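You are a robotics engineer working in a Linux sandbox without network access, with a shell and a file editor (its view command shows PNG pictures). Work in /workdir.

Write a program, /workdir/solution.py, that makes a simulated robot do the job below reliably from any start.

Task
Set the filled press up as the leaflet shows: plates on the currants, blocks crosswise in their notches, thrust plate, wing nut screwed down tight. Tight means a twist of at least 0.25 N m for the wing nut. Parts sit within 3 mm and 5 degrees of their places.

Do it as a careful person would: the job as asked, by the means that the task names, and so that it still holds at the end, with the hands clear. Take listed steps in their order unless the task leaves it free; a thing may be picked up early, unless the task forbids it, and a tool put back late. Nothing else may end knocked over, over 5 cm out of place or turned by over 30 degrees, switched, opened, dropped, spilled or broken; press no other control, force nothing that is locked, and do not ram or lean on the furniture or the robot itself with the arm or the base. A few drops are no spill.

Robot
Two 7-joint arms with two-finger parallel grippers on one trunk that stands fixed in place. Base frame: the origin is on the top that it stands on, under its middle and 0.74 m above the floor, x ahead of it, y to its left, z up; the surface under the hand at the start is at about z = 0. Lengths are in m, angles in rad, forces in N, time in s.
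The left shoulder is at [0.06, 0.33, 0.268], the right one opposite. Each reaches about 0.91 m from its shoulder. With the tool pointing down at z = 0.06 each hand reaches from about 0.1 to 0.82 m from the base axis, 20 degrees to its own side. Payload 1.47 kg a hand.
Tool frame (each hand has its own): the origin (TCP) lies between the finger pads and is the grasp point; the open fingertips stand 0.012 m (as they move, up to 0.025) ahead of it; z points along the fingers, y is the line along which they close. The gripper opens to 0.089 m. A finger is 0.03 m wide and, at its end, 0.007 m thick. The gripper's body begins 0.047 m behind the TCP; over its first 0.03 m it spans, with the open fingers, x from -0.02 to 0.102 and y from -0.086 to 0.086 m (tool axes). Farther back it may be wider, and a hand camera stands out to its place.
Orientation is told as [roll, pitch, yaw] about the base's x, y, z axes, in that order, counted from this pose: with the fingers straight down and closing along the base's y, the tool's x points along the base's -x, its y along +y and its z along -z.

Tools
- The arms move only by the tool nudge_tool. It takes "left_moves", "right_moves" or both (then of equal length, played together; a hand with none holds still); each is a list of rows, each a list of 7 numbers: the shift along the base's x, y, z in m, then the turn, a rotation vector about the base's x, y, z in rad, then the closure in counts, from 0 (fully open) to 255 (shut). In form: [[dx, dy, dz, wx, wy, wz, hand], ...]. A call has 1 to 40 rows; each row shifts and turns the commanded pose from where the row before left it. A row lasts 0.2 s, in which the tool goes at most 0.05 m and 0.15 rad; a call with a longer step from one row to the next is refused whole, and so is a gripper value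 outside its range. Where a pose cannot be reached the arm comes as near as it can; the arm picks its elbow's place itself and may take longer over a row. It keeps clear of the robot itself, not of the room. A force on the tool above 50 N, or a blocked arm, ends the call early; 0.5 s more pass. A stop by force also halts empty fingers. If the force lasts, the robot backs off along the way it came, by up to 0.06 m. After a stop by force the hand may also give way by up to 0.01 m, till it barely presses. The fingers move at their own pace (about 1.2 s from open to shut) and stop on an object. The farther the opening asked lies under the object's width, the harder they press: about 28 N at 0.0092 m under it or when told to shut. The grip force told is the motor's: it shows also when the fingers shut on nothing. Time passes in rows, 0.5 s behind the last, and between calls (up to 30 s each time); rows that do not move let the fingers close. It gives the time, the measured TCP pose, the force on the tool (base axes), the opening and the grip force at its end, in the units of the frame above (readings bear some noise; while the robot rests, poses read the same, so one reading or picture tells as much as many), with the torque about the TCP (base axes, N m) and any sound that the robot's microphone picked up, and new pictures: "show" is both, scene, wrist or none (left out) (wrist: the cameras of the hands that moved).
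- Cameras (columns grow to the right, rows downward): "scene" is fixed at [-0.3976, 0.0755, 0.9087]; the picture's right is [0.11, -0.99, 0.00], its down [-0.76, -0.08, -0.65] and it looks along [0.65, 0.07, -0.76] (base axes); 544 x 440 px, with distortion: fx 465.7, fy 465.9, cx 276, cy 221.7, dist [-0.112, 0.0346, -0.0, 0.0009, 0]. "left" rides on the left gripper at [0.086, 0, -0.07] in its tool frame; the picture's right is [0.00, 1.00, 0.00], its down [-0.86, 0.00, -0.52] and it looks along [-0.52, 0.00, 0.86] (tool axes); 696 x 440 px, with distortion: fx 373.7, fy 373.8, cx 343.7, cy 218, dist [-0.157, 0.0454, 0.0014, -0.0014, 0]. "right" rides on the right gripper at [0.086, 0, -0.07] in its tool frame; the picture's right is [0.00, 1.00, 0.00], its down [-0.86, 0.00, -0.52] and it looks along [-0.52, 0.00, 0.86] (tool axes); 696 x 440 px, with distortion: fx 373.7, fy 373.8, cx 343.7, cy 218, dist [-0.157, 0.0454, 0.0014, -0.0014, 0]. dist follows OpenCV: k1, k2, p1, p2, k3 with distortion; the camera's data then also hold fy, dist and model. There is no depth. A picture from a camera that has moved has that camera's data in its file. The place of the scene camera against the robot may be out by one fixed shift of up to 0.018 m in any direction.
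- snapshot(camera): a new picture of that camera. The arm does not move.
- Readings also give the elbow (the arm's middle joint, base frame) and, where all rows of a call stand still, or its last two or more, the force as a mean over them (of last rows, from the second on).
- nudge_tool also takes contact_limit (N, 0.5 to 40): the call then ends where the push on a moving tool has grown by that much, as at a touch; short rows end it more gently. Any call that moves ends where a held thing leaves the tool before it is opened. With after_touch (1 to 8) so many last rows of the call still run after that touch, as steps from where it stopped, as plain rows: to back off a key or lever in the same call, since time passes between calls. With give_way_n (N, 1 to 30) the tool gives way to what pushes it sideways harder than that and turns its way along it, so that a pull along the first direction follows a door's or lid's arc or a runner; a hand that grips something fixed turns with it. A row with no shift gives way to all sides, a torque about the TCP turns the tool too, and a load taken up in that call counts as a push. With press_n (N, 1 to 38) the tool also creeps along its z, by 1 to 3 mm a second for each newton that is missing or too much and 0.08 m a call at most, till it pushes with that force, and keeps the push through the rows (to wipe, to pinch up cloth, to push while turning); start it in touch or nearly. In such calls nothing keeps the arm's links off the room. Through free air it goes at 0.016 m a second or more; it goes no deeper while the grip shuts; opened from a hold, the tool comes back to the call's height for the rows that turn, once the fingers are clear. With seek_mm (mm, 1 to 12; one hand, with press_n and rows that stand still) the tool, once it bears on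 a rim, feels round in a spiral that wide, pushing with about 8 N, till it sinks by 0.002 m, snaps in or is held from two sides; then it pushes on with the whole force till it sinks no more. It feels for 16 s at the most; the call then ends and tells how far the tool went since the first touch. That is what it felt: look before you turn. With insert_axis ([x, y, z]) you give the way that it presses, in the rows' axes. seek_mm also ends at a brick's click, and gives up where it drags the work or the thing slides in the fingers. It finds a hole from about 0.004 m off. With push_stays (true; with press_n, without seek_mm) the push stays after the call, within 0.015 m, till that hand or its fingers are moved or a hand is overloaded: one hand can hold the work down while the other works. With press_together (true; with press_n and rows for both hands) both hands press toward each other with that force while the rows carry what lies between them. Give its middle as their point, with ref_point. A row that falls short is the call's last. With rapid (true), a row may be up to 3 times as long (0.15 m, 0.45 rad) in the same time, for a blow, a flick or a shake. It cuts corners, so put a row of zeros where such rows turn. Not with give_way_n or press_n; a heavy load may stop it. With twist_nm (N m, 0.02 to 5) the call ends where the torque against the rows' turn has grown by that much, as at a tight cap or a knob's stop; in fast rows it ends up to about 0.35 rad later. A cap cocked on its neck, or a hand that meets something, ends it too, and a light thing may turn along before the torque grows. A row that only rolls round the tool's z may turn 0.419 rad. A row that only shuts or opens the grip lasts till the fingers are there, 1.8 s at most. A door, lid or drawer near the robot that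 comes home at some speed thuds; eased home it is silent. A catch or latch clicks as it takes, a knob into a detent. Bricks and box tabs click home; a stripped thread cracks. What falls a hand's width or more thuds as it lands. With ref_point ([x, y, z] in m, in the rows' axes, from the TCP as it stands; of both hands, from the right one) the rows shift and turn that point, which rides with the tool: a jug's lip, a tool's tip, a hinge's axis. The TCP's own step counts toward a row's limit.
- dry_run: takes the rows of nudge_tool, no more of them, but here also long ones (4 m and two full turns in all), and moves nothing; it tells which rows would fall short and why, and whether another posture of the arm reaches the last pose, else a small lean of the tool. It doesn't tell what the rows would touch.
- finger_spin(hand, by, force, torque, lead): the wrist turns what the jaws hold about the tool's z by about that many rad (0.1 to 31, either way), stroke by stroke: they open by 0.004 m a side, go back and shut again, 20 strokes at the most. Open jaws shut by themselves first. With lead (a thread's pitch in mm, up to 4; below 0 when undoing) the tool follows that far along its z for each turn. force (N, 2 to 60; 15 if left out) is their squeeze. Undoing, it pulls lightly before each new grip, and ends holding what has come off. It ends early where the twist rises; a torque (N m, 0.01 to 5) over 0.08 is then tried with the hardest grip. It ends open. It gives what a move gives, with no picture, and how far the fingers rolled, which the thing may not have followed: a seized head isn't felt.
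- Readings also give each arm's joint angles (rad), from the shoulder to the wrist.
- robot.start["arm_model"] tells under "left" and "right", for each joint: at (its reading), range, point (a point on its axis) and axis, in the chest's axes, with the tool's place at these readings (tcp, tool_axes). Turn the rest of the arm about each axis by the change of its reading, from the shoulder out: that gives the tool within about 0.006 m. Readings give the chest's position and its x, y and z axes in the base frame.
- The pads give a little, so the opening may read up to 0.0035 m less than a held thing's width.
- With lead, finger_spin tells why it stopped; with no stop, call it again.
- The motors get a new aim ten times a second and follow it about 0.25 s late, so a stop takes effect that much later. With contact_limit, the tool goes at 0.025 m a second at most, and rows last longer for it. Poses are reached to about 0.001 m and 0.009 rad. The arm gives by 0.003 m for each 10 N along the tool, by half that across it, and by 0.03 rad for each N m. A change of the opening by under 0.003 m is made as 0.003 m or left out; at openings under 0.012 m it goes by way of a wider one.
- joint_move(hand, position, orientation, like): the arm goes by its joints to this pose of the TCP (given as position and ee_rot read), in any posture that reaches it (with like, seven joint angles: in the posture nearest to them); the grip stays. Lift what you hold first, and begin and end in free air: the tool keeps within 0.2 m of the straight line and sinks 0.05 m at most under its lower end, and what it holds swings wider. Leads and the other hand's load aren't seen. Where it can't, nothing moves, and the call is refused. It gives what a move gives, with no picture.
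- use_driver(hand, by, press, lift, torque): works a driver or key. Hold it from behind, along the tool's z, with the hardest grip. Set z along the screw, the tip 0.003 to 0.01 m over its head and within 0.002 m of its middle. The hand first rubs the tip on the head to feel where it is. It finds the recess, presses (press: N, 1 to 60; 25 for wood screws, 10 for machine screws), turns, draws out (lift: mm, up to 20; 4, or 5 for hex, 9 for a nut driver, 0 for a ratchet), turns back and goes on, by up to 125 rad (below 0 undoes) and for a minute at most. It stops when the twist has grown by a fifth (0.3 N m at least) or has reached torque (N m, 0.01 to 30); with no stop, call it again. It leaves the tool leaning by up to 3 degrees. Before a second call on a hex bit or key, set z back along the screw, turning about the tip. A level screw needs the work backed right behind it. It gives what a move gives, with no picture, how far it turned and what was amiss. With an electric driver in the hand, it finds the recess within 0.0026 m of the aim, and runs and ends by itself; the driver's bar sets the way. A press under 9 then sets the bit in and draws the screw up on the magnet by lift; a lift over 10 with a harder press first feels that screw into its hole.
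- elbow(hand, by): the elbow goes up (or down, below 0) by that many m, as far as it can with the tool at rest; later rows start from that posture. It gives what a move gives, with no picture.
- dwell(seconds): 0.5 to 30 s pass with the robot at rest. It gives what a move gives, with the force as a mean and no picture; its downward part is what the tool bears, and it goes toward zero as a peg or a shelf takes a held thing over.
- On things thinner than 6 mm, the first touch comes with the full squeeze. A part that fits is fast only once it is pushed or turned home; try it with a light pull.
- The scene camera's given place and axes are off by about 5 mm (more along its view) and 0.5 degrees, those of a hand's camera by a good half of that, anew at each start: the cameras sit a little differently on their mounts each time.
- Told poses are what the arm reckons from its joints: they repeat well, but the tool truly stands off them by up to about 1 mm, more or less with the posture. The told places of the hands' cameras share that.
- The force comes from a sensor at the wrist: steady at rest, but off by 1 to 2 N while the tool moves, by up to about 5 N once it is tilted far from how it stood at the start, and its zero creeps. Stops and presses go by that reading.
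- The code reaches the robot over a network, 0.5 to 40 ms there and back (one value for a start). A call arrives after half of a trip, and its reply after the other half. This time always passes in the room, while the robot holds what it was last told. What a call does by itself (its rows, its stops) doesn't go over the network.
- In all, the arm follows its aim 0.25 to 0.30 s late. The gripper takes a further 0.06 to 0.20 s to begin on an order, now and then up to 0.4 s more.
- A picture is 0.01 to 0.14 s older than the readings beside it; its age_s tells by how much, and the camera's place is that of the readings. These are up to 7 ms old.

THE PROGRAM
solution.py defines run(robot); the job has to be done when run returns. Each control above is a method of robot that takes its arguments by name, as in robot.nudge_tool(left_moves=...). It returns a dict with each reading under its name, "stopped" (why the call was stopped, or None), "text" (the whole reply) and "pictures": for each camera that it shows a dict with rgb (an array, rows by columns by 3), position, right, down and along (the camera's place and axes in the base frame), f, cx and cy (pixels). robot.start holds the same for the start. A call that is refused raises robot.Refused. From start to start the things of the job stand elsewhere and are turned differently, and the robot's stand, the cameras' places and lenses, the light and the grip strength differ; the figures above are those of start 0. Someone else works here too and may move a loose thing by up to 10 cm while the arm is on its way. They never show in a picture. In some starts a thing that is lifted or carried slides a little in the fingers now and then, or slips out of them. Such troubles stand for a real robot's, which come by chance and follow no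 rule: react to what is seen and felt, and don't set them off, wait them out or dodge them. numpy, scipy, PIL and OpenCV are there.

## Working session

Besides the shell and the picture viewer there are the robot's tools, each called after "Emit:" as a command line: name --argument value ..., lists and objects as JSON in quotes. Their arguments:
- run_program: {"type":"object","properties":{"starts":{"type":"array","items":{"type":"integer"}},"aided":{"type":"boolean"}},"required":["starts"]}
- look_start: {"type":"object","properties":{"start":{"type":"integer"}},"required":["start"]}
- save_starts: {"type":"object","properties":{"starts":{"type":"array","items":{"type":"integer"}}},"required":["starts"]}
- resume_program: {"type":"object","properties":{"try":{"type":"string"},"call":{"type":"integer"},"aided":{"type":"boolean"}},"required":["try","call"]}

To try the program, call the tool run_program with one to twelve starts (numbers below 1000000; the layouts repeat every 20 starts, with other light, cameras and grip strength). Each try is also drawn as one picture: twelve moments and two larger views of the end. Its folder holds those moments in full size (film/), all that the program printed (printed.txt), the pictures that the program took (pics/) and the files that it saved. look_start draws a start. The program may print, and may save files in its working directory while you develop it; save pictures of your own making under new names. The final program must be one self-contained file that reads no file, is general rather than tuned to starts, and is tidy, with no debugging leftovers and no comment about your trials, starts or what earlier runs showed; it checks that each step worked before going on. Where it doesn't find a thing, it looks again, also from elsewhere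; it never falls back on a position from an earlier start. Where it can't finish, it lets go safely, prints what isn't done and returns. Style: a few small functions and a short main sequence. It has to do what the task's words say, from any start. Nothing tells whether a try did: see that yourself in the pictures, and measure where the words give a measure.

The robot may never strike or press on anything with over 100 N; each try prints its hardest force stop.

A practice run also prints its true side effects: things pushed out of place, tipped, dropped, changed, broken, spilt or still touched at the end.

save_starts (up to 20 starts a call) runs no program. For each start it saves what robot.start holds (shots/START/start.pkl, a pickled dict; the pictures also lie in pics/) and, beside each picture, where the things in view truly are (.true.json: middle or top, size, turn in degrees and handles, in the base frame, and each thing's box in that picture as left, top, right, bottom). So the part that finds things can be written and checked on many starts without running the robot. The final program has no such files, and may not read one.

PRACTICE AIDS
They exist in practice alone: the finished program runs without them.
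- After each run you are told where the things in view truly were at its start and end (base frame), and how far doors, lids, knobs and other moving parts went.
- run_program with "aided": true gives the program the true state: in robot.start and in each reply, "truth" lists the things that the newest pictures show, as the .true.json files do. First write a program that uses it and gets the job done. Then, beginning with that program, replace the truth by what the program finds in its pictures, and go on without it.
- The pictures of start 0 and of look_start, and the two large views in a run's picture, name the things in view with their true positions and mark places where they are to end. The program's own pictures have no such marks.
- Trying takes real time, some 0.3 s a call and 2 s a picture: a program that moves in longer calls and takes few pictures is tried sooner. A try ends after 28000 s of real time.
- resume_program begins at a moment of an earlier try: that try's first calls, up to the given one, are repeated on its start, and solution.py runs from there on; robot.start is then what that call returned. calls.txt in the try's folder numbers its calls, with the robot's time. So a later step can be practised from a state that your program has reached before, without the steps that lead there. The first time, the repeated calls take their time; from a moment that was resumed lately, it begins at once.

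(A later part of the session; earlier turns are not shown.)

View /tmp/a.png

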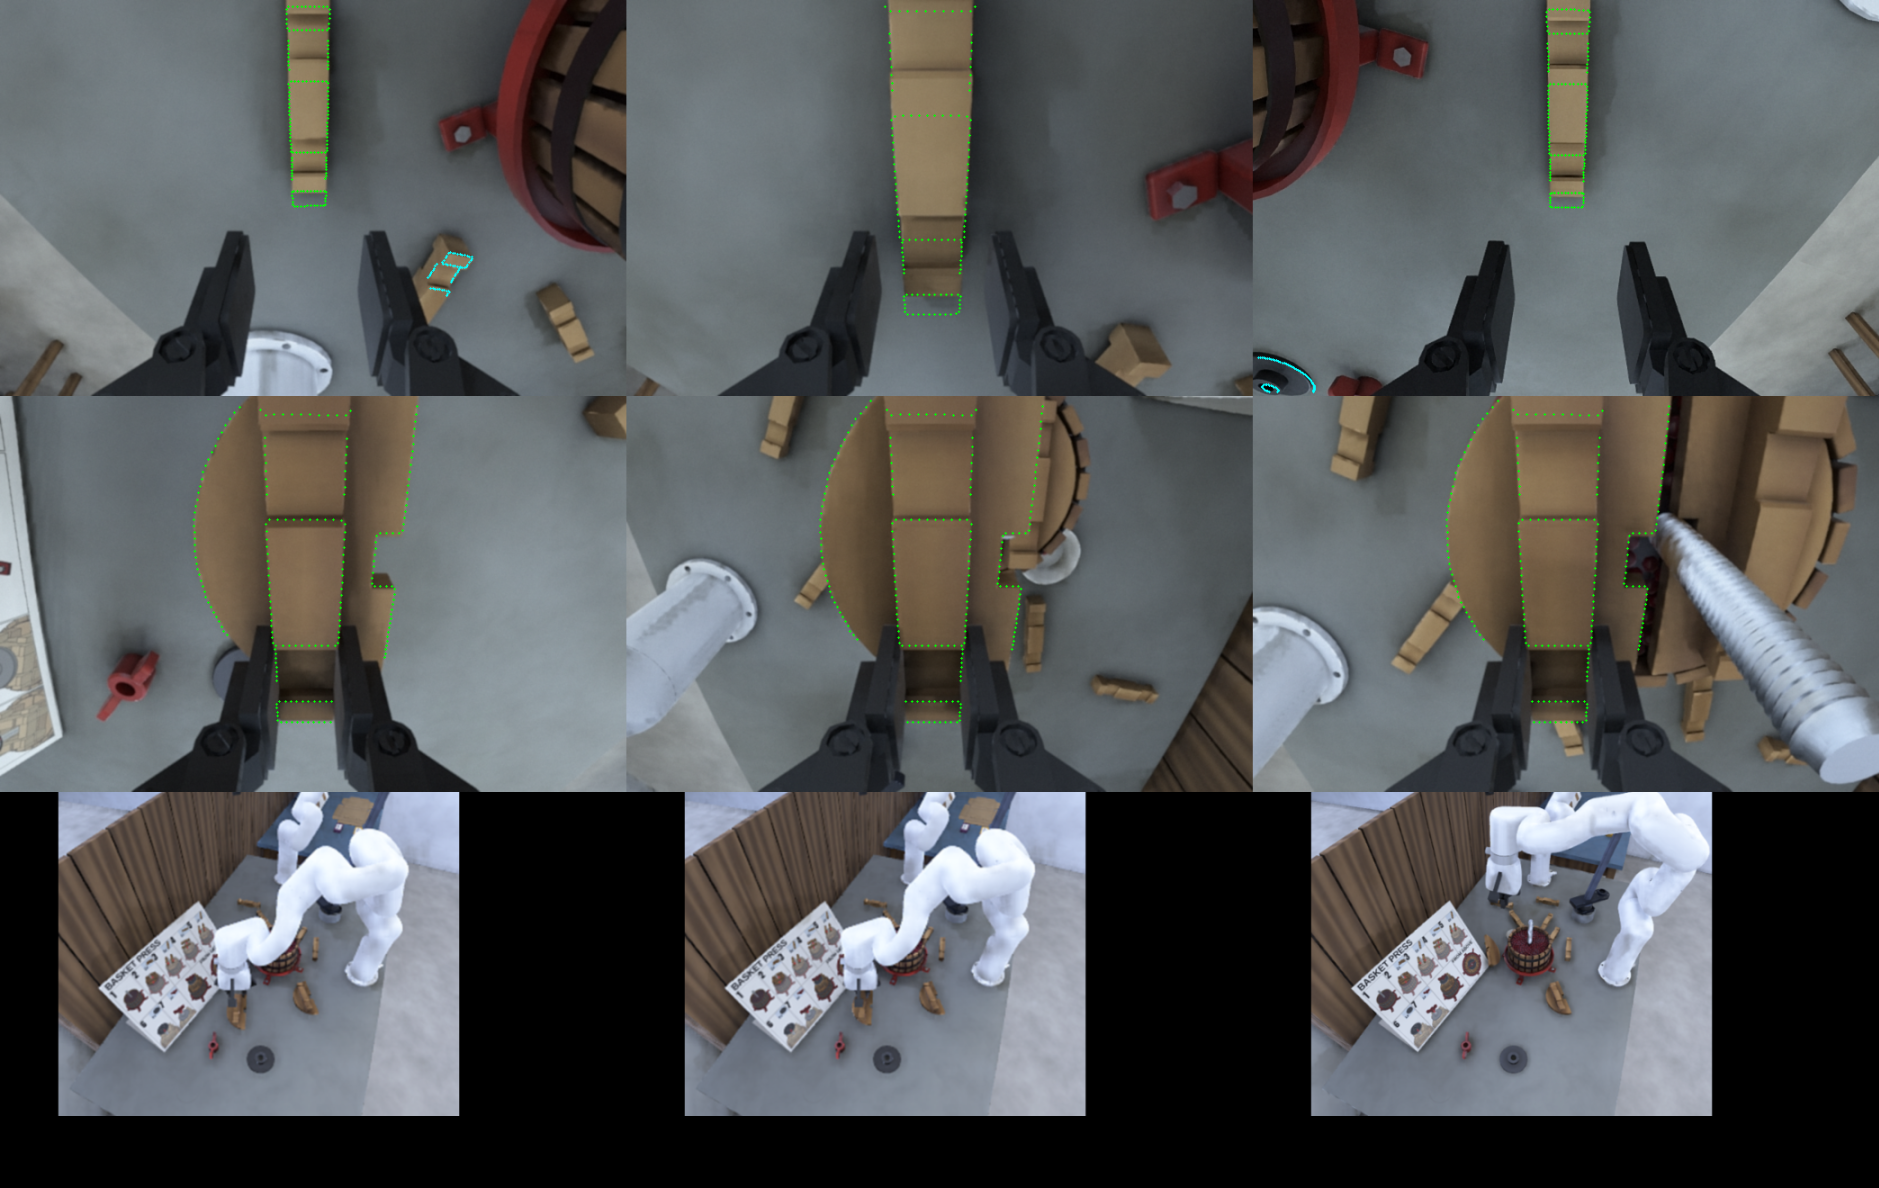

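```bash
cd /workdir && ls . src dev && wc -l src/*.py && cat src/a_geometry.py src/b_things.py
```

```text
.:
dev
pics
runs
shots
solution.py
src
start0

dev:
base.py
build.py
debug.py
dims.py
fake.py
geo.py
kin0.py
load.py
mont.py
world0.pkl
world1.pkl
world10.pkl
world11.pkl
world12.pkl
world13.pkl
world14.pkl
world15.pkl
world16.pkl
world17.pkl
world18.pkl
world19.pkl
world2.pkl
world3.pkl
world4.pkl
world5.pkl
world6.pkl
world7.pkl
world8.pkl
world9.pkl

src:
a_geometry.py
b_things.py
c_vision.py
d_arm.py
e_motion.py
f_bench.py
g_task.py
  109 src/a_geometry.py
   96 src/b_things.py
  174 src/c_vision.py
   93 src/d_arm.py
  156 src/e_motion.py
  102 src/f_bench.py
  145 src/g_task.py
  875 total
"""Sets up a filled basket press: two plates, three crosswise layers of blocks, thrust plate, wing nut.

Poses are 4 x 4 matrices in the base frame. A part's frame lies in the middle of its underside (a plate's
under its batten), x along its length. The press's frame has x along the split between the plates.
"""
import functools
import itertools

import cv2
import numpy as np
from scipy.spatial import ConvexHull
from scipy.spatial.transform import Rotation


class Trouble(Exception):
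    """A step did not work."""


# ---------------------------------------------------------------- geometry

def pose(x=0.0, y=0.0, z=0.0, yaw=0.0, pitch=0.0, roll=0.0):
    matrix = np.eye(4)
    matrix[:3, :3] = Rotation.from_euler('xyz', [roll, pitch, yaw]).as_matrix()
    matrix[:3, 3] = x, y, z
    return matrix


def numbers(matrix):
    """The inverse of pose(): x, y, z, yaw, pitch, roll."""
    return np.r_[matrix[:3, 3], Rotation.from_matrix(matrix[:3, :3]).as_euler('xyz')[::-1]]


def carry(matrix, points):
    return np.asarray(points) @ matrix[:3, :3].T + matrix[:3, 3]


def step_between(a, b):
    """The shift and the rotation vector, in base axes, that lead from pose a to pose b."""
    return np.r_[b[:3, 3] - a[:3, 3], Rotation.from_matrix(b[:3, :3] @ a[:3, :3].T).as_rotvec()]


def shifted(matrix, shift):
    return pose(*shift) @ matrix


inv, norm = np.linalg.inv, np.linalg.norm
HALF_TURN = pose(yaw=np.pi)
DOWN = np.diag([-1.0, 1.0, -1.0, 1.0])      # the tool with its fingers straight down, at yaw 0


def rectangle(x0, x1, y0, y1, z):
    return np.array([[x0, y0, z], [x1, y0, z], [x1, y1, z], [x0, y1, z]])


def arc(radius, z, start=0.0, end=2 * np.pi, count=33):
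    angles = np.linspace(start, end, count)
    return np.c_[radius * np.cos(angles), radius * np.sin(angles), np.full(count, z)]


def solid(*corners):
    """A convex body, as the rows (nx, ny, nz, d) of its faces."""
    return np.unique(ConvexHull(np.vstack(corners)).equations.round(6), axis=0)


def box(x0, x1, y0, y1, z0, z1):
    return solid(rectangle(x0, x1, y0, y1, z0), rectangle(x0, x1, y0, y1, z1))


def cylinder(radius, z0, z1):
    return solid(arc(radius, z0, count=21), arc(radius, z1, count=21))


def placed(matrix, solids):
    back = inv(matrix)
    return [faces @ back for faces in solids]


def distance(points, solids):
    """How far each point lies outside the solids, at least."""
    return np.min([(points @ faces[:, :3].T + faces[:, 3]).max(-1) for faces in solids], axis=0)


def hidden(eye, points, solids):
    """Which points lie behind one of the solids, seen from the eye."""
    result = np.zeros(len(points), bool)
    for faces in solids:
        height, rate = faces[:, :3] @ eye + faces[:, 3], (points - eye) @ faces[:, :3].T
        crossing = -height / np.where(abs(rate) < 1e-9, 1e-9, rate)
        enter, leave = np.where(rate <= -1e-9, crossing, 0).max(1), np.where(rate <= -1e-9, 1, crossing).min(1)
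        result |= (enter < leave) & (enter < 0.995)
    return result


def edges(path, spacing=0.002, closed=False):
    """Points along a path, each with a second one just ahead. The brighter side is on the path's left."""
    path = np.vstack([path, path[:1]]) if closed else np.asarray(path, float)
    pairs = []
    for a, b in zip(path[:-1], path[1:]):
        count = max(1, int(norm(b - a) / spacing))
        points = a + np.outer((np.arange(count) + 0.5) / count, b - a)
        pairs.append(np.stack([points, points + (b - a) / norm(b - a) * 1e-4], axis=1))
    return np.vstack(pairs)


def beside(outline, *gaps):
    """Points that run round a closed anticlockwise outline at these gaps, inside it for gaps below zero."""
    pairs = edges(outline, closed=True)
    outward = np.cross(pairs[:, 1] - pairs[:, 0], [0, 0, 1e4])
    return np.vstack([pairs[:, 0] + gap * outward for gap in gaps])


# ---------------------------------------------------------------- the things

RIM, SPINDLE_TOP = 0.134, 0.233     # heights of the basket's rim and of the spindle's tip
NOTCH = 0.032                       # from a bar's middle to each notch, and from the spindle to each bar
LAP = 0.010                         # how far two crossed bars sink into each other


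def bar_edges(top):
    faces = [edges(rectangle(x0, x1, -0.01, 0.01, top), closed=True)
             for x0, x1 in ((-0.055, -0.0443), (-0.0197, 0.0197), (0.0443, 0.055))]
    floors = [edges([[side * (x - 0.008), -side * 0.01, top - 0.005], [side * (x + 0.008), -side * 0.01, top - 0.005]])
              for side in (1, -1) for x in (NOTCH, -NOTCH)]
    return np.vstack(faces + floors)


def bar_solids(top):
    steps = [(-0.0548, 0.0548, 0.0053), (-0.0548, -0.044, 0.0003), (-0.02, 0.02, 0.0003), (0.044, 0.0548, 0.0003)]
    return [box(x0, x1, -0.0098, 0.0098, 0, top - below) for x0, x1, below in steps]


def half_disc(z, less=0.0):
    return arc(0.069 - less, z, 0.015, np.pi - 0.015, 15) - [0, NOTCH, 0]


class Kind:
    """What is known about one sort of part: its looks, its shape, and where the fingers take it."""

    def __init__(self, name, colour, height, outline, rims, solids, turns, width, holds):
        self.name, self.colour, self.height, self.outline, self.solids = name, colour, height, outline, solids
        self.edges, self.width = np.vstack(rims), width
        self.turns = [pose(yaw=2 * np.pi * turn / turns) for turn in range(turns)]
        self.holds = [hold @ HALF_TURN @ DOWN for hold in holds]
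        self.pattern = [(colour, beside(outline, -0.003), 1), (colour, beside(outline, 0.012, 0.02), -1)]
        foot = edges(outline * [1, 1, 0], 0.02, closed=True)[:, 0]
        self.balls = np.c_[foot + [0, 0, 0.005], np.full(len(foot), 0.005)]


CUT_OUT = [[-0.069, -0.031], [-0.0097, -0.031], [-0.0097, -0.0226], [0.0097, -0.0226], [0.0097, -0.031], [0.069, -0.031]]
WING = rectangle(0.029, 0.042, -0.004, 0.004, 0.037)
PLATE = Kind('pressing plate', 'wood', 0.032, half_disc(0.008),
             [bar_edges(0.032), edges(half_disc(0.012)), edges(np.c_[CUT_OUT, [0.012] * 6])],
             bar_solids(0.032) + [solid(half_disc(0, 0.001), half_disc(0.0117, 0.001))],
             1, 0.02, [pose(-0.039, 0, 0.043), pose(0.039, 0, 0.043, np.pi)])
BLOCK = Kind('press block', 'wood', 0.024, rectangle(-0.055, 0.055, -0.01, 0.01, 0.012),
             [bar_edges(0.024)], bar_solids(0.024), 2, 0.02, [pose(-0.038, 0, 0.0375)])
THRUST = Kind('thrust plate', 'dark', 0.018, arc(0.044, 0.004)[:-1],
              [edges(arc(0.044, 0.005)), edges(arc(0.009, 0.018))],
              [cylinder(0.043, 0, 0.0047), cylinder(0.0175, 0, 0.0177)], 12, 0.036, [pose(z=0.0315)])
NUT = Kind('wing nut', 'red', 0.037, np.array([[0.043, 0.005, 0.025], [0, 0.016, 0.025], [-0.043, 0.005, 0.025],
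                                               [-0.043, -0.005, 0.025], [0, -0.016, 0.025], [0.043, -0.005, 0.025]]),
           [edges(arc(0.0082, 0.027)[::-1]), edges(arc(0.016, 0.025, 0.5, 2.64, 11)), edges(WING),
            edges(arc(0.016, 0.025, 3.64, 5.78, 11)), edges(carry(HALF_TURN, WING))],
           [cylinder(0.015, 0, 0.024), box(-0.041, 0.041, -0.0035, 0.0035, 0.01, 0.026),
            box(0.028, 0.041, -0.0035, 0.0035, 0.01, 0.0367), box(-0.041, -0.028, -0.0035, 0.0035, 0.01, 0.0367)],
           2, 0.032, [pose(z=0.03)])
KINDS = PLATE, BLOCK, THRUST, NUT


class Part:
    def __init__(self, kind, place):
        self.kind, self.place = kind, place

    def solids(self):
        return placed(self.place, self.kind.solids)

    def overlaps(self, other):
        return distance(carry(self.place, beside(self.kind.outline * [1, 1, 0], -0.006)) + [0, 0, 0.002], other.solids()).min() < 0.002


STAVES = np.vstack([carry(pose(yaw=turn * np.pi / 10), edges(rectangle(0.0712, 0.079, -0.0094, 0.0094, RIM), 0.003, True))
                    for turn in range(20)])
SPINDLE, BASKET = cylinder(0.009, 0, SPINDLE_TOP), cylinder(0.086, 0, RIM - 0.0005)
PRESS = [SPINDLE, BASKET, cylinder(0.1, 0, 0.062), box(-0.118, 0.118, -0.013, 0.013, 0, 0.03),
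         box(-0.013, 0.013, -0.118, 0.118, 0, 0.03)] + placed(pose(0.1, 0.1), [cylinder(0.04, 0, 0.046)])
PRESS_PATTERN = [('red', np.vstack([arc(radius, RIM - 0.01) for radius in (0.03, 0.045, 0.06)]), 0.7),
                 ('red', arc(0.075, RIM, count=60), -0.5), ('wood', arc(0.075, RIM, count=60), 0.5),
                 ('wood', arc(0.125, RIM, count=60), -0.2)]
SPOUT = np.linspace([0.073, 0.073, 0.04], [0.086, 0.086, 0.04], 9)
FEET = np.vstack([arc(radius, 0.004, turn - 0.07, turn + 0.07, 5) for radius in (0.1, 0.11) for turn in np.arange(4) * np.pi / 2])
SPOUT_PATTERN = [('red', SPOUT, 0.5), ('red', FEET, 0.4), ('paper', arc(0.033, 0.024) + [0.1, 0.1, 0], 0.3)]

LEAFLET = solid(rectangle(-0.225, 0.225, -0.11, 0.112, 0), rectangle(-0.225, 0.225, -0.11, -0.08, 0.27))
LEAFLET_PATTERN = [('paper', np.linspace([x0, 0.097 - 0.727 * z, z], [x1, 0.097 - 0.727 * z, z], 30), weight)
                   for x0, x1, z, weight in (
                       (-0.2, 0.2, 0.115, 0.4), (-0.2, -0.03, 0.235, 0.15), (-0.2, 0.2, -0.02, -0.15),
                       (-0.075, -0.06, 0.055, 0.15), (0.05, 0.065, 0.055, 0.15), (0.11, 0.14, 0.055, 0.15),
                       (-0.17, -0.11, 0.055, -0.3), (-0.035, 0.015, 0.055, -0.3), (0.145, 0.185, 0.165, -0.15),
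                       (-0.24, -0.225, 0.115, -0.05), (0.225, 0.24, 0.115, -0.05))]
WALL = box(-2, 2, -0.1, -0.02, -1, 0.545)       # stands a little behind the table's edge
WALL_PATTERN = [('wood', np.linspace([-0.4, y, 0], [0.4, y, 0], 100), weight)
                for y, weight in ((-0.15, 0.25), (-0.08, 0.25), (-0.03, 0.25), (-0.006, 0.25), (0.006, -0.5), (0.03, -0.5))]
TABLE = box(-2, 2, -2, 2, -1, 0)
MAST = [cylinder(0.055, 0, 0.08), box(-0.1, 0.09, -0.04, 0.04, 0.06, 0.115),
        solid(arc(0.035, 0.09) + [-0.01, 0, 0], arc(0.045, 0.9) + [-0.2, 0, 0])]
```

```bash
cd /workdir && cat src/c_vision.py src/d_arm.py
```

```text
# ---------------------------------------------------------------- seeing

ROUND_BALL = np.vstack([arc(np.cos(rise), np.sin(rise), count=11) for rise in np.linspace(-1.3, 1.3, 6)])


def colour_channels(rgb, free):
    """How much each pixel looks like each material, and pictures in which each material's top is bright.

    Colours are taken relative to the picture's greys, which are mostly the table.
    """
    smooth = cv2.GaussianBlur(rgb.astype(np.float32), (0, 0), 0.8) + 4
    r, g, b = cv2.split(smooth)
    total = r + g + b
    grey = smooth[(abs(r - b + 0.02 * total) < 0.06 * total) & (abs(r - g) < 0.05 * total) & (total > 170) & free]
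    r, g, b = cv2.split(smooth / np.float32(np.percentile(grey, 40, axis=0) if len(grey) > 2000 else 125))
    total = r + g + b
    return {'wood': np.clip(((r - b) / total - 0.07) / 0.05, 0, 1) * (g - b > 0.25 * (r - b)),
            'red': np.clip(((r - g) / total - 0.14) / 0.06, 0, 1),
            'dark': np.clip(np.log(3 / total) / 0.5, 0, 1) * (r - b < 0.06 * total),
            'paper': np.clip(np.log(total / 3), -0.1, 0.3) / 0.3,
            'wood edge': 0.3 * r + 0.7 * g - 0.7 * b, 'red edge': r - 0.8 * g, 'dark edge': -g}


class View:
    """One picture, with its camera's place and with what the robot hides in it (solids and balls)."""

    def __init__(self, picture, mount=np.eye(4), blind=(), balls=()):
        self.picture, self.blind, self.channels = picture, list(blind), {}
        self.told = np.eye(4)
        axes = np.c_[picture['right'], picture['down'], picture['along']]
        self.told[:3, :3], self.told[:3, 3] = Rotation.from_matrix(axes).as_matrix(), picture['position']
        self.camera = self.told @ mount
        self.free = np.zeros(picture['rgb'].shape[:2], np.uint8)
        self.free[5:-5, 5:-5] = 1
        for *middle, radius in balls:
            pixels = self.project(middle + (radius + 0.01) * ROUND_BALL)
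            if (pixels > -1e3).all(1).any():
                cv2.fillConvexPoly(self.free, cv2.convexHull(pixels[pixels[:, 0] > -1e3].astype(np.int32)), 0)

    def channel(self, name):
        if not self.channels:
            self.channels = colour_channels(self.picture['rgb'], self.free > 0)
        return self.channels[name]

    def project(self, points, camera=None):
        """Pixels of points in the base frame; far outside the picture for what it cannot show."""
        local = carry(inv(self.camera if camera is None else camera), points)
        depth = np.maximum(local[..., 2], 1e-3)
        x, y = np.clip(local[..., 0] / depth, -3, 3), np.clip(local[..., 1] / depth, -3, 3)
        picture, r2 = self.picture, x * x + y * y
        k1, k2, p1, p2 = picture['dist'][:4]
        gain = 1 + k1 * r2 + k2 * r2 * r2
        u = x * gain + 2 * p1 * x * y + p2 * (r2 + 2 * x * x)
        v = y * gain + 2 * p2 * x * y + p1 * (r2 + 2 * y * y)
        pixels = np.stack([picture['f'] * u + picture['cx'], picture['fy'] * v + picture['cy']], axis=-1)
        return np.where((local[..., 2:] > 0.02) & (r2[..., None] < 2.2), pixels, -1e3)

    def shows(self, points, solids=()):
        column, row = np.clip(self.project(points), 0, np.array(self.free.shape[::-1]) - 1).astype(int).T
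        inside = self.free[row, column] > 0
        inside[inside] = ~hidden(self.camera[:3, 3], points[inside], self.blind + list(solids))
        return inside


def lookup(image, pixels):
    return cv2.remap(image, pixels.astype(np.float32), None, cv2.INTER_CUBIC,
                     borderMode=cv2.BORDER_REPLICATE)


def nearest_edges(image, pairs, reach):
    """For projected edge points: the outward normal, the way along it to the best edge, and its strength."""
    ahead = pairs[:, 1] - pairs[:, 0]
    normal = np.c_[-ahead[:, 1], ahead[:, 0]] / (norm(ahead, axis=1, keepdims=True) + 1e-12)
    ways = np.arange(-reach - 1, reach + 1.01, 0.5)
    profile = lookup(image, pairs[:, :1] + ways[:, None] * normal[:, None])
    fall, ways = profile[:, :-2] - profile[:, 2:], ways[1:-1]
    before, peak, after = fall[:, :-2], fall[:, 1:-1], fall[:, 2:]
    peak = np.where((peak >= before) & (peak > after), np.maximum(peak, 0), 0)
    best = np.arange(len(peak)), (np.sqrt(peak) * (1.3 - (ways[1:-1] / reach) ** 2)).argmax(1)
    bend = np.maximum(2 * peak[best] - before[best] - after[best], 1e-6)
    way = ways[1:-1][best[1]] + np.clip(0.25 * (after[best] - before[best]) / bend, -0.25, 0.25)
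    return normal, way, peak[best]


def align(projected, images, spread, reaches):
    """The parameters at which projected(parameters) lies on the images' edges, and the share that does.

    spread tells how far from zero each parameter is likely to be; reaches are the search widths in pixels.
    """
    values, spread = np.zeros(len(spread)), np.asarray(spread, float)
    for reach in reaches:
        pairs = projected(values)
        found = [nearest_edges(image, part, reach) for image, part in zip(images, pairs)]
        normal, way, strength = (np.concatenate(column) for column in zip(*found))
        here = np.vstack(pairs)[:, 0]
        slopes = np.transpose([((np.vstack(projected(values + nudge))[:, 0] - here) * normal).sum(1) / 1e-5
                               for nudge in 1e-5 * np.eye(len(values))]) * spread
        change = np.zeros(len(values))
        for softness in np.array([0.6, 0.4, 0.25, 0.25]) * reach:
            weight = np.clip(strength / 0.03, 0, 1) ** 2 / (1 + ((way - slopes @ change) / softness) ** 2) ** 2
            change = np.linalg.solve((slopes.T * weight) @ slopes + np.eye(len(values)),
                                     (slopes.T * weight) @ way - values / spread)
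        values = values + change * spread
    return values, np.mean((abs(way - slopes @ change) < 0.9) & (strength > 0.012))


def top_view(views, channel, points, solids):
    """The channel's mean over the views at a grid of points; a middling value where none shows them."""
    total, count = np.full(points.shape[:2], 0.004), np.full(points.shape[:2], 0.01)
    for view in views:
        shown = view.shows(points.reshape(-1, 3), solids).reshape(count.shape)
        total, count = total + shown * lookup(view.channel(channel), view.project(points)), count + shown
    return (total / count).astype(np.float32)


def search(views, pattern, middle, span, cell, yaws, solids=(), most=1):
    """The places within span of the middle that best match a pattern of (channel, level points, weight).

    Gives up to `most` pairs of score and pose, the best first.
    """
    steps = np.arange(-round(span / cell), round(span / cell) + 1) * cell
    x, y = np.meshgrid(middle[0] + steps, middle[1] + steps)
    reach = int(max(norm(points[:, :2], axis=1).max() for _, points, _ in pattern) / cell) + 2
    scores = np.zeros((len(yaws),) + x.shape, np.float32)
    for layer in {(channel, points[0, 2]) for channel, points, _ in pattern}:
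        image = top_view(views, layer[0], np.dstack([x, y, np.full(x.shape, layer[1])]), solids)
        for score, yaw in zip(scores, yaws):
            kernel = np.zeros((2 * reach + 1, 2 * reach + 1), np.float32)
            for channel, points, weight in pattern:
                if (channel, points[0, 2]) == layer:
                    cells = np.rint(carry(pose(yaw=yaw), points) / cell).astype(int) + reach
                    np.add.at(kernel, (cells[:, 1], cells[:, 0]), weight / len(points))
            score += cv2.filter2D(image - 0.4, -1, kernel, borderType=cv2.BORDER_CONSTANT) + 0.4 * kernel.sum()
    best, found = scores.max(0), []
    for _ in range(most):
        at = np.unravel_index(best.argmax(), best.shape)
        found.append((best[at], pose(x[at], y[at], 0, yaws[scores[:, at[0], at[1]].argmax()])))
        best[np.hypot(x - x[at], y - y[at]) < 0.028] = -1
    return found


def all_round(count, turns=1):
    return np.arange(count) * 2 * np.pi / count / turns


def fit(views, kind, start, spread, solids=(), reaches=(7, 4, 2.5, 2)):
    """The pose near start at which a part's edges lie on those in the views, and the share of them that do."""
    solids = list(solids) + placed(start, kind.solids)
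    shown = [(view, kind.edges[view.shows(carry(start, kind.edges[:, 0]), solids)]) for view in views]
    shown = [(view, pairs) for view, pairs in shown if len(pairs) > 0.2 * len(kind.edges)]
    if not shown:
        return start, 0.0
    values, share = align(lambda values: [view.project(carry(start @ pose(*values), pairs)) for view, pairs in shown],
                          [view.channel(kind.colour + ' edge') for view, _ in shown], spread, reaches)
    return start @ pose(*values), share


ON_TABLE = 0.01, 0.01, 1e-6, 0.2       # how uncertain x, y, z and yaw are for a part that was just spotted


def spot(view, kind, solids):
    """The parts of one kind that lie on the table in a view, as (score, part)."""
    eye, along = view.camera[:3, 3], view.camera[:3, 2]
    middle, span = eye + along * eye[2] / max(-along[2], 0.6), min(0.5, 1.3 * eye[2])
    yaws = all_round(60 // len(kind.turns), len(kind.turns)) if len(kind.turns) < 3 else [0]
    found = []
    for match, guess in search([view], kind.pattern, middle, span, span / 130, yaws, solids, most=10):
        if match > 0.5:
            tries = [guess] + [guess @ pose(0, -0.006, 0, np.pi)] * (kind is PLATE)
            place, share = max((fit([view], kind, start, ON_TABLE, solids) for start in tries), key=lambda f: f[1])
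            found.append((match + share, Part(kind, place)))
    return found


# ---------------------------------------------------------------- the arms

# Balls that cover an arm that stands straight up: joints before the ball, place from the shoulder, radius.
ARM_BALLS = np.array([
    [0, 0, 0, -0.24, 0.065], [0, 0, 0, -0.18, 0.06], [0, 0, 0, -0.12, 0.06], [1, 0, 0, -0.06, 0.06],
    [1, 0, 0, 0, 0.07], [2, 0, 0.075, 0, 0.065], [2, 0, 0.07, 0.06, 0.06], [2, 0, 0.02, 0.12, 0.06],
    [2, 0, 0, 0.18, 0.055], [3, 0.02, 0, 0.24, 0.055], [3, 0.053, 0, 0.293, 0.06], [4, 0.053, -0.07, 0.293, 0.065],
    [4, 0.01, -0.07, 0.34, 0.06], [4, -0.015, -0.03, 0.39, 0.055], [4, -0.025, 0, 0.44, 0.05],
    [5, -0.025, 0, 0.49, 0.05], [5, -0.025, -0.02, 0.54, 0.05], [5, -0.025, -0.05, 0.59, 0.045],
    [5, -0.025, -0.06, 0.635, 0.048], [6, -0.025, 0, 0.635, 0.05], [6, -0.1, 0, 0.63, 0.055],
    [6, -0.1, 0, 0.68, 0.05], [7, -0.1, 0, 0.73, 0.048]])


def hand_balls(opening):
    """Balls that cover the gripper and its camera, in the tool frame."""
    half, tip = opening / 2, 0.026 - 1.8 * opening ** 2
    side = [[x, half + 0.004, z, 0.008] for x in (-0.008, 0.008) for z in (tip - 0.007, tip - 0.02)]
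    side += [[0, half + 0.012, -0.018, 0.016], [0, 0.035 + 0.6 * half, -0.05, 0.024], [0, 0.02, -0.1, 0.04]]
    middle = [[0, 0, -0.066, 0.028], [-0.04, 0, -0.095, 0.026], [0.05, 0, -0.09, 0.026], [0.088, 0, -0.08, 0.03]]
    return np.vstack([side, np.array(side) * [1, -1, 1, 1], middle])


def finger_solids(opening):
    """What the fingers hide from the hand's camera, in the tool frame."""
    half, tip = opening / 2, 0.027 - 1.8 * opening ** 2
    finger = [box(-0.0165, 0.0165, half, half + 0.014, tip - 0.055, tip),
              solid(rectangle(-0.019, 0.019, half + 0.006, half + 0.022, tip - 0.036),
                    rectangle(-0.019, 0.019, 0.01, 0.048 + 0.8 * half, -0.05))]
    return finger + placed(HALF_TURN, finger)


class Linkage:
    """The kinematics of one arm. Its methods take many postures at once."""

    def __init__(self, start, hand):
        model, chest = start['arm_model'][hand], np.array(start['chest position'])
        self.range = np.array(model['range']) + [0.12, -0.12]
        self.range[3] = 0.03, self.range[3, 1] + 0.07
        self.points, self.axes = model['point'] + chest, model['axis'] / norm(model['axis'], axis=1, keepdims=True)
        tool = np.eye(4)
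        tool[:3, :3] = Rotation.from_matrix(np.transpose(model['tool_axes'])).as_matrix()
        tool[:3, 3] = model['tcp'] + chest
        upright = self.links(-np.array([model['at']]))[0]
        self.points = np.array([carry(link, point) for link, point in zip(upright, self.points)])
        self.axes = np.array([link[:3, :3] @ axis for link, axis in zip(upright, self.axes)])
        self.tool, self.shoulder, self.sense = upright[7] @ tool, self.points[1], np.sign(self.axes[0, 2])

    def links(self, postures):
        turns = np.tile(np.eye(4), (len(postures), 8, 1, 1))
        spins = Rotation.from_rotvec((postures[..., None] * self.axes).reshape(-1, 3)).as_matrix().reshape(-1, 7, 3, 3)
        turns[:, 1:, :3, :3] = spins
        turns[:, 1:, :3, 3] = self.points - np.einsum('njab,jb->nja', spins, self.points)
        for joint in range(2, 8):
            turns[:, joint] = turns[:, joint - 1] @ turns[:, joint]
        return turns

    def tools(self, postures):
        return self.links(postures)[:, 7] @ self.tool

    def balls(self, postures, on_tool):
        """The middles and the radii of the balls of the arm and of those that ride on its tool."""
        links = self.links(postures)
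        middles = np.c_[ARM_BALLS[:, 1:4] * [1, self.sense, 1] + self.shoulder, np.ones(len(ARM_BALLS))]
        arm = np.einsum('nbij,bj->nbi', links[:, ARM_BALLS[:, 0].astype(int), :3], middles)
        tool = np.einsum('nij,bj->nbi', (links[:, 7] @ self.tool)[:, :3], np.c_[on_tool[:, :3], np.ones(len(on_tool))])
        return np.concatenate([arm, tool], axis=1), np.r_[ARM_BALLS[:, 4], on_tool[:, 3]]

    def solve(self, goals, postures):
        """Postures for the tool poses, from those given and with the same third joint, and which get there."""
        goals, postures = np.asarray(goals), np.array(postures, float)
        for _ in range(40):
            links = self.links(postures)
            tools = links[:, 7] @ self.tool
            turn = Rotation.from_matrix(goals[:, :3, :3] @ tools[:, :3, :3].swapaxes(1, 2)).as_rotvec()
            error = np.c_[goals[:, :3, 3] - tools[:, :3, 3], 0.3 * turn]
            axes = np.einsum('njab,jb->nja', links[:, :7, :3, :3], self.axes) * (np.arange(7) != 2)[:, None]
            points = np.einsum('njab,jb->nja', links[:, :7, :3, :3], self.points) + links[:, :7, :3, 3]
            slopes = np.concatenate([np.cross(axes, tools[:, None, :3, 3] - points), 0.3 * axes], axis=2)
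            step = (slopes @ np.linalg.solve(slopes.swapaxes(1, 2) @ slopes + 2e-4 * np.eye(6), error[..., None]))[..., 0]
            postures = np.clip(postures + step / np.maximum(1, abs(step).max(1, keepdims=True) / 0.4), *self.range.T)
            if abs(step).max() < 1e-4:
                break
        return postures, norm(error, axis=1) < 5e-4

    def guesses(self, goal):
        """Elbow-up postures to start solve() from: the arm in an upright plane, and leaning to either side."""
        sense, (dx, dy) = self.sense, goal[:2, 3] - self.shoulder[:2]
        bearing = np.arctan2(dy, dx)
        roll = (numbers(goal @ DOWN)[3] - bearing) % (2 * np.pi) - np.pi
        return np.array([[sense * (bearing - 0.7 * lean), 0.3, sense * lean, 1.9, 0, 1, -sense * roll]
                         for lean in (0, 0.6, -0.6)])
```

```bash
cd /workdir && cat src/e_motion.py src/f_bench.py
```

```text
LEVERS = np.array([0.7, 0.7, 0.4, 0.55, 0.3, 0.3, 0.12])      # how far each joint moves the arm, m per rad


class Arm:
    """One arm: its readings, its camera, and moves that keep clear of everything the bench knows."""

    def __init__(self, bench, hand):
        self.bench, self.hand, self.linkage = bench, hand, Linkage(bench.state, hand)
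        self.closure, self.held, self.mount = 0, None, np.eye(4)      # held is a Part in the tool frame
        self.lens = inv(self.tool()) @ View(bench.state['pictures'][hand]).told

    def reading(self, name):
        return np.array(self.bench.state[f'{self.hand}_{name}'])

    def tool(self):
        return pose(*self.reading('position'), *self.reading('ee_rot')[::-1]) @ DOWN

    def other(self):
        return next(arm for arm in self.bench.arms if arm is not self)

    def balls(self):
        middles, radii = self.linkage.balls(self.reading('joint angles')[None], hand_balls(self.reading('grip_width')))
        return np.c_[middles[0], radii]

    def view(self):
        """The newest picture of this hand's camera."""
        blind = placed(self.tool(), finger_solids(self.reading('grip_width')))
        return View(self.bench.state['pictures'][self.hand], self.mount, blind,
                    np.vstack([self.balls()[:12], self.other().balls()]))

    def look(self):
        self.rows([np.zeros(6)], show='wrist')
        return self.view()

    def gaps(self, postures, solids, opening, held, alone=False):
        """For each posture, the gap from each moving ball to each solid and to each other ball."""
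        on_tool = hand_balls(opening)
        if held:
            on_tool = np.vstack([on_tool, np.c_[carry(held.place, held.kind.balls[:, :3]), held.kind.balls[:, 3]]])
        middles, radii = self.linkage.balls(postures, on_tool)
        own = norm(middles[:, :, None] - middles[:, None, :9], axis=-1) - radii[:9]
        own[:, :len(ARM_BALLS) - 5] = 1
        others = self.other().balls()[:5 if alone else None]
        gaps = [own, norm(middles[:, :, None] - others[:, :3], axis=-1) - others[:, 3]]
        gaps += [distance(middles, [faces])[..., None] for faces in solids]
        return (np.concatenate(gaps, axis=2) - radii[:, None])[:, 5:]

    def options(self, paths, solids, opening, held=None, alone=False):
        """Those of the tool's paths (lists of poses) that the arm can follow, the roomiest first.

        Gives the cost, the path's index and the posture at its first pose. With alone, the other arm makes way.
        """
        paths = np.array(paths)
        index = np.repeat(np.arange(len(paths)), 3)
        postures = np.vstack([self.linkage.guesses(path[0]) for path in paths])
        first, cost = postures.copy(), 0.3 * abs(postures[:, 2])
        for stage in range(paths.shape[1]):
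            postures, good = self.linkage.solve(paths[index, stage], postures)
            first = postures if stage == 0 else first
            gaps = self.gaps(postures, solids, opening, held, alone)
            links, hand = gaps[:, :len(ARM_BALLS) - 5].min((1, 2)), gaps[:, len(ARM_BALLS) - 5:].min((1, 2))
            good &= (links > 0.008) & (hand > (0.012 if stage == 0 else -0.001))
            cost = cost + 8 * np.maximum(0.04 - links, 0) + 15 * np.maximum(0.008 - hand, 0)
            cost = cost + np.maximum(abs(postures[:, 6]) - 2.5, 0) + np.maximum(0.5 - postures[:, 3], 0)
            index, postures, first, cost = index[good], postures[good], first[good], cost[good]
            if not len(index):
                return []
        cost = cost + 0.1 * abs(first - self.reading('joint angles')) @ LEVERS
        return [(cost[best], index[best], first[best]) for best in np.argsort(cost)]

    def route(self, goal):
        """Postures that lead to the goal with room all the way, by way of raised ones where need be."""
        ends = np.array([self.reading('joint angles'), goal])
        nodes, raised = list(ends), [[], []]
        for end, tool in enumerate(self.linkage.tools(ends)):
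            out = (tool[:3, 3] - self.linkage.shoulder) * [1, 1, 0]
            lifts = [shifted(tool, out * pull * (0.4 / norm(out) - 1) + [0, 0, max(rise, level - tool[2, 3])])
                     for rise, level, pull in ((0.06, 0, 0), (0.06, 0, 0.4), (0, 0.25, 0), (0, 0.25, 0.5), (0, 0.35, 0),
                                               (0, 0.35, 0.5), (0, 0.35, 1), (0, 0.48, 1))]
            for posture, good in zip(*self.linkage.solve(lifts, [ends[end]] * len(lifts))):
                if good:
                    raised[end].append((len(nodes),))
                    nodes.append(posture)
        gaps = functools.partial(self.gaps, solids=self.bench.obstacles(), opening=self.reading('grip_width'), held=self.held)
        needed = np.minimum(0.035, gaps(ends).min(0) - 0.004)

        def length(*way):
            return sum(abs(nodes[a] - nodes[b]) @ LEVERS + 0.05 for a, b in zip(way, way[1:]))

        @functools.lru_cache(None)
        def clear(a, b):
            return (gaps(np.linspace(nodes[a], nodes[b], int(length(a, b) / 0.02) + 2)) > needed).all()

        ups, downs = ([()] + side + [a + b for a in side[:2] for b in side[2:]] for side in raised)
        for way in sorted(((0, *up, *down[::-1], 1) for up in ups for down in downs), key=lambda way: length(*way)):
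            if all(clear(a, b) for a, b in zip(way, way[1:])):
                return [posture for a, b in zip(way, way[1:])
                        for posture in np.linspace(nodes[a], nodes[b], int(abs(nodes[a] - nodes[b])[:4].max() / 1.1) + 2)[1:]]
        return []

    def swing(self, posture):
        x, y, z, yaw, pitch, roll = numbers(self.linkage.tools(posture[None])[0] @ DOWN).tolist()
        self.bench.call('joint_move', hand=self.hand, position=[x, y, z], orientation=[roll, pitch, yaw], like=posture.tolist())
        self.check_hold()
        if self.bench.state['stopped']:
            raise Trouble(f'the {self.hand} arm was stopped on its way')

    def travel(self, options):
        """Goes to the first of the options that a route leads to, and gives its index."""
        for _, index, goal in options[:12]:
            try:
                route = self.route(goal)
                for posture in route:
                    self.swing(posture)
                if route:
                    return index
            except self.bench.robot.Refused as e:
                print('REFUSED', e)  # DEBUG
                continue
        raise Trouble(f'the {self.hand} arm finds no clear way')

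    def rows(self, steps, **how):
        """Runs rows of shift and turn; tells whether they were stopped."""
        for first in range(0, len(steps), 40):
            rows = [[*map(float, step), self.closure] for step in steps[first:first + 40]]
            self.bench.call('nudge_tool', **{self.hand + '_moves': rows}, **how)
            if self.bench.state['stopped']:
                break
        self.check_hold()
        return bool(self.bench.state['stopped'])

    def glide(self, goal, pace=0.02, **how):
        """A straight move by at most pace a row; tells whether it was stopped."""
        step = step_between(self.tool(), goal)
        count = int(max(norm(step[:3]) / pace, norm(step[3:]) / 0.1)) + 1
        return self.rows([step / count] * count, **how)

    def fingers(self, opening):
        self.closure = int(round(255 * max(0, 1 - opening / 0.089)))
        self.rows([np.zeros(6)])

    def check_hold(self):
        if self.held and self.reading('grip_width') < min(0.6 * self.held.kind.width, 0.014):
            name, self.held = self.held.kind.name, None
            raise Trouble(f'the {name} slipped out of the fingers')

    def park(self):
        """Folds the arm up, turned as far from the middle as there is room for."""
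        side = np.sign(self.linkage.shoulder[1])
        paths = [[pose(*self.linkage.shoulder[:2], 0.5, side * bearing) @ pose(out) @ HALF_TURN @ DOWN]
                 for bearing in (0.9, 0.6, 0.3, 0, -0.3, -0.6) for out in (0.26, 0.34)]
        options = sorted(self.options(paths, self.bench.obstacles(), 0.089), key=lambda option: option[0] + 0.05 * option[1])
        if not options or norm(step_between(self.tool(), paths[options[0][1]][0])) > 0.05:
            self.travel(options)


# ---------------------------------------------------------------- the bench

class Bench:
    """The robot and all that it has seen: the fixed things, the loose parts and the stack on the press."""

    def __init__(self, robot):
        self.robot, self.state = robot, robot.start
        self.arms = [Arm(self, 'left'), Arm(self, 'right')]
        self.main, self.press = self.arms[0], None
        self.room, self.loose, self.stack, self.on_table = list(MAST), [], [], []

    def call(self, control, **arguments):
        self.state = getattr(self.robot, control)(**arguments)

    def standing(self):
        """Everything but the table and the loose parts."""
        press = [] if self.press is None else placed(self.press, PRESS)
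        return self.room + press + [faces for part in self.stack for faces in part.solids()]

    def obstacles(self, but=None):
        return [TABLE] + self.standing() + [faces for part in self.loose if part is not but for faces in part.solids()]

    def notice(self, view):
        """Brings the list of loose parts up to date with a picture."""
        solids, seen = self.standing(), []
        for score, part in sorted((found for kind in KINDS for found in spot(view, kind, solids)), key=lambda f: -f[0]):
            if score > 1.25 and not any(part.overlaps(other) for other in seen):
                seen.append(part)

        def plain(part):
            return (norm(part.place[:3, 3] - view.camera[:3, 3]) < 0.55
                    and view.shows(carry(part.place, part.kind.outline), solids).all())

        kept = [part for part in self.loose if not plain(part)]
        seen = [part for part in seen if plain(part) or not any(part.overlaps(other) for other in kept)]
        self.loose = seen + [part for part in kept if not any(part.overlaps(other) for other in seen)]
        self.on_table += [part.place[:2, 3] for part in seen]


def find_furniture(bench):
    """Finds the press, the leaflet and the wall behind it; turns the hands to look round until it has."""
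    views = [View(bench.state['pictures']['scene'], balls=np.vstack([arm.balls() for arm in bench.arms]))]
    views += [arm.view() for arm in bench.arms]
    spins = [-1.3 * np.sign(arm.reading('joint angles')[6]) * np.eye(7)[6] for arm in bench.arms]
    for turn in range(4):
        for arm, spin in zip(bench.arms, spins):
            arm.swing(arm.reading('joint angles') + spin)
            views.append(arm.look())
        if turn:
            sure, press = search(views, PRESS_PATTERN, (0.4, 0), 0.55, 0.005, [0], MAST)[0]
            plain, leaflet = search(views, LEAFLET_PATTERN, (0.5, 0), 0.75, 0.008, all_round(90), MAST + placed(press, PRESS))[0]
            print('furniture', sure, plain)  # DEBUG
            if sure > 0.4 and plain > 0.95:
                break
    if sure < 0.4:
        raise Trouble('the press is not to be seen')
    bench.press = press
    bench.room += placed(leaflet, [LEAFLET])
    yaws = numbers(leaflet)[3] + np.radians(np.arange(-25, 26))
    sure, wall = search(views[1:], WALL_PATTERN, leaflet[:2, 3], 0.8, 0.006, yaws, bench.standing())[0]
    print('wall', sure, mm(inv(wall) @ press))  # DEBUG
    bench.room += placed(wall, [WALL] if sure > 0.3 else [])
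    bench.main = min(bench.arms, key=lambda arm: norm(arm.linkage.shoulder - press[:3, 3]) - 0.1 * (arm.hand == 'left'))
    bench.on_table += [press[:2, 3], leaflet[:2, 3]] + [arm.linkage.shoulder[:2] for arm in bench.arms]
    return views[1:]


def fit_staves(views, press, camera_spread):
    """The press's pose and the error of the camera's mount that put the staves' tops on their edges."""
    shown = [STAVES[view.shows(carry(press, STAVES[:, 0]), placed(press, [SPINDLE]))] for view in views]

    def projected(values):
        place, mount = press @ pose(values[0], values[1], 0, values[2]), pose(*values[3:])
        return [view.project(carry(place, pairs), view.camera @ mount) for view, pairs in zip(views, shown)]

    values, share = align(projected, [view.channel('wood edge') for view in views],
                          [0.005, 0.005, 0.05] + [camera_spread] * 6, (10, 7, 5, 3, 2, 2))
    return share, press @ pose(values[0], values[1], 0, values[2]), pose(*values[3:])


def measure_press(bench):
    """Looks at the press from all sides, for its exact pose and for how the main hand's camera truly sits."""
    arm, views = bench.main, []
    bearing = np.arctan2(*(bench.press[:2, 3] - arm.linkage.shoulder[:2])[::-1])
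    for turn, height in zip(np.linspace(-2.6, 2.6, 6), (0.4, 0.29) * 3):
        paths = [[pose(*bench.press[:2, 3], height - less, bearing + turn) @ HALF_TURN @ DOWN] for less in (0, 0.01)]
        arm.travel(arm.options(paths, bench.obstacles(), 0.089))
        views.append(arm.look())
    centre = search(views, PRESS_PATTERN, bench.press[:2, 3], 0.13, 0.002, [0])[0][1]
    spouts = search(views, SPOUT_PATTERN, centre[:2, 3], 0.15, 0.002, all_round(120), placed(centre, PRESS[:3]))
    yaw = numbers(spouts[0][1])[3]
    share, press, mount = max((fit_staves(views, centre @ pose(yaw=yaw + more), 0.005) for more in (-0.07, 0, 0.07)),
                              key=lambda found: found[0])
    print('press', spouts[0][0], yaw, share, numbers(press), 'mount', numbers(mount) * 1000)  # DEBUG
    if share < 0.5:
        raise Trouble('the staves of the basket cannot be made out')
    bench.press, arm.mount = press, mount
    for view in views:
        view.camera = view.told @ mount
    return views
```

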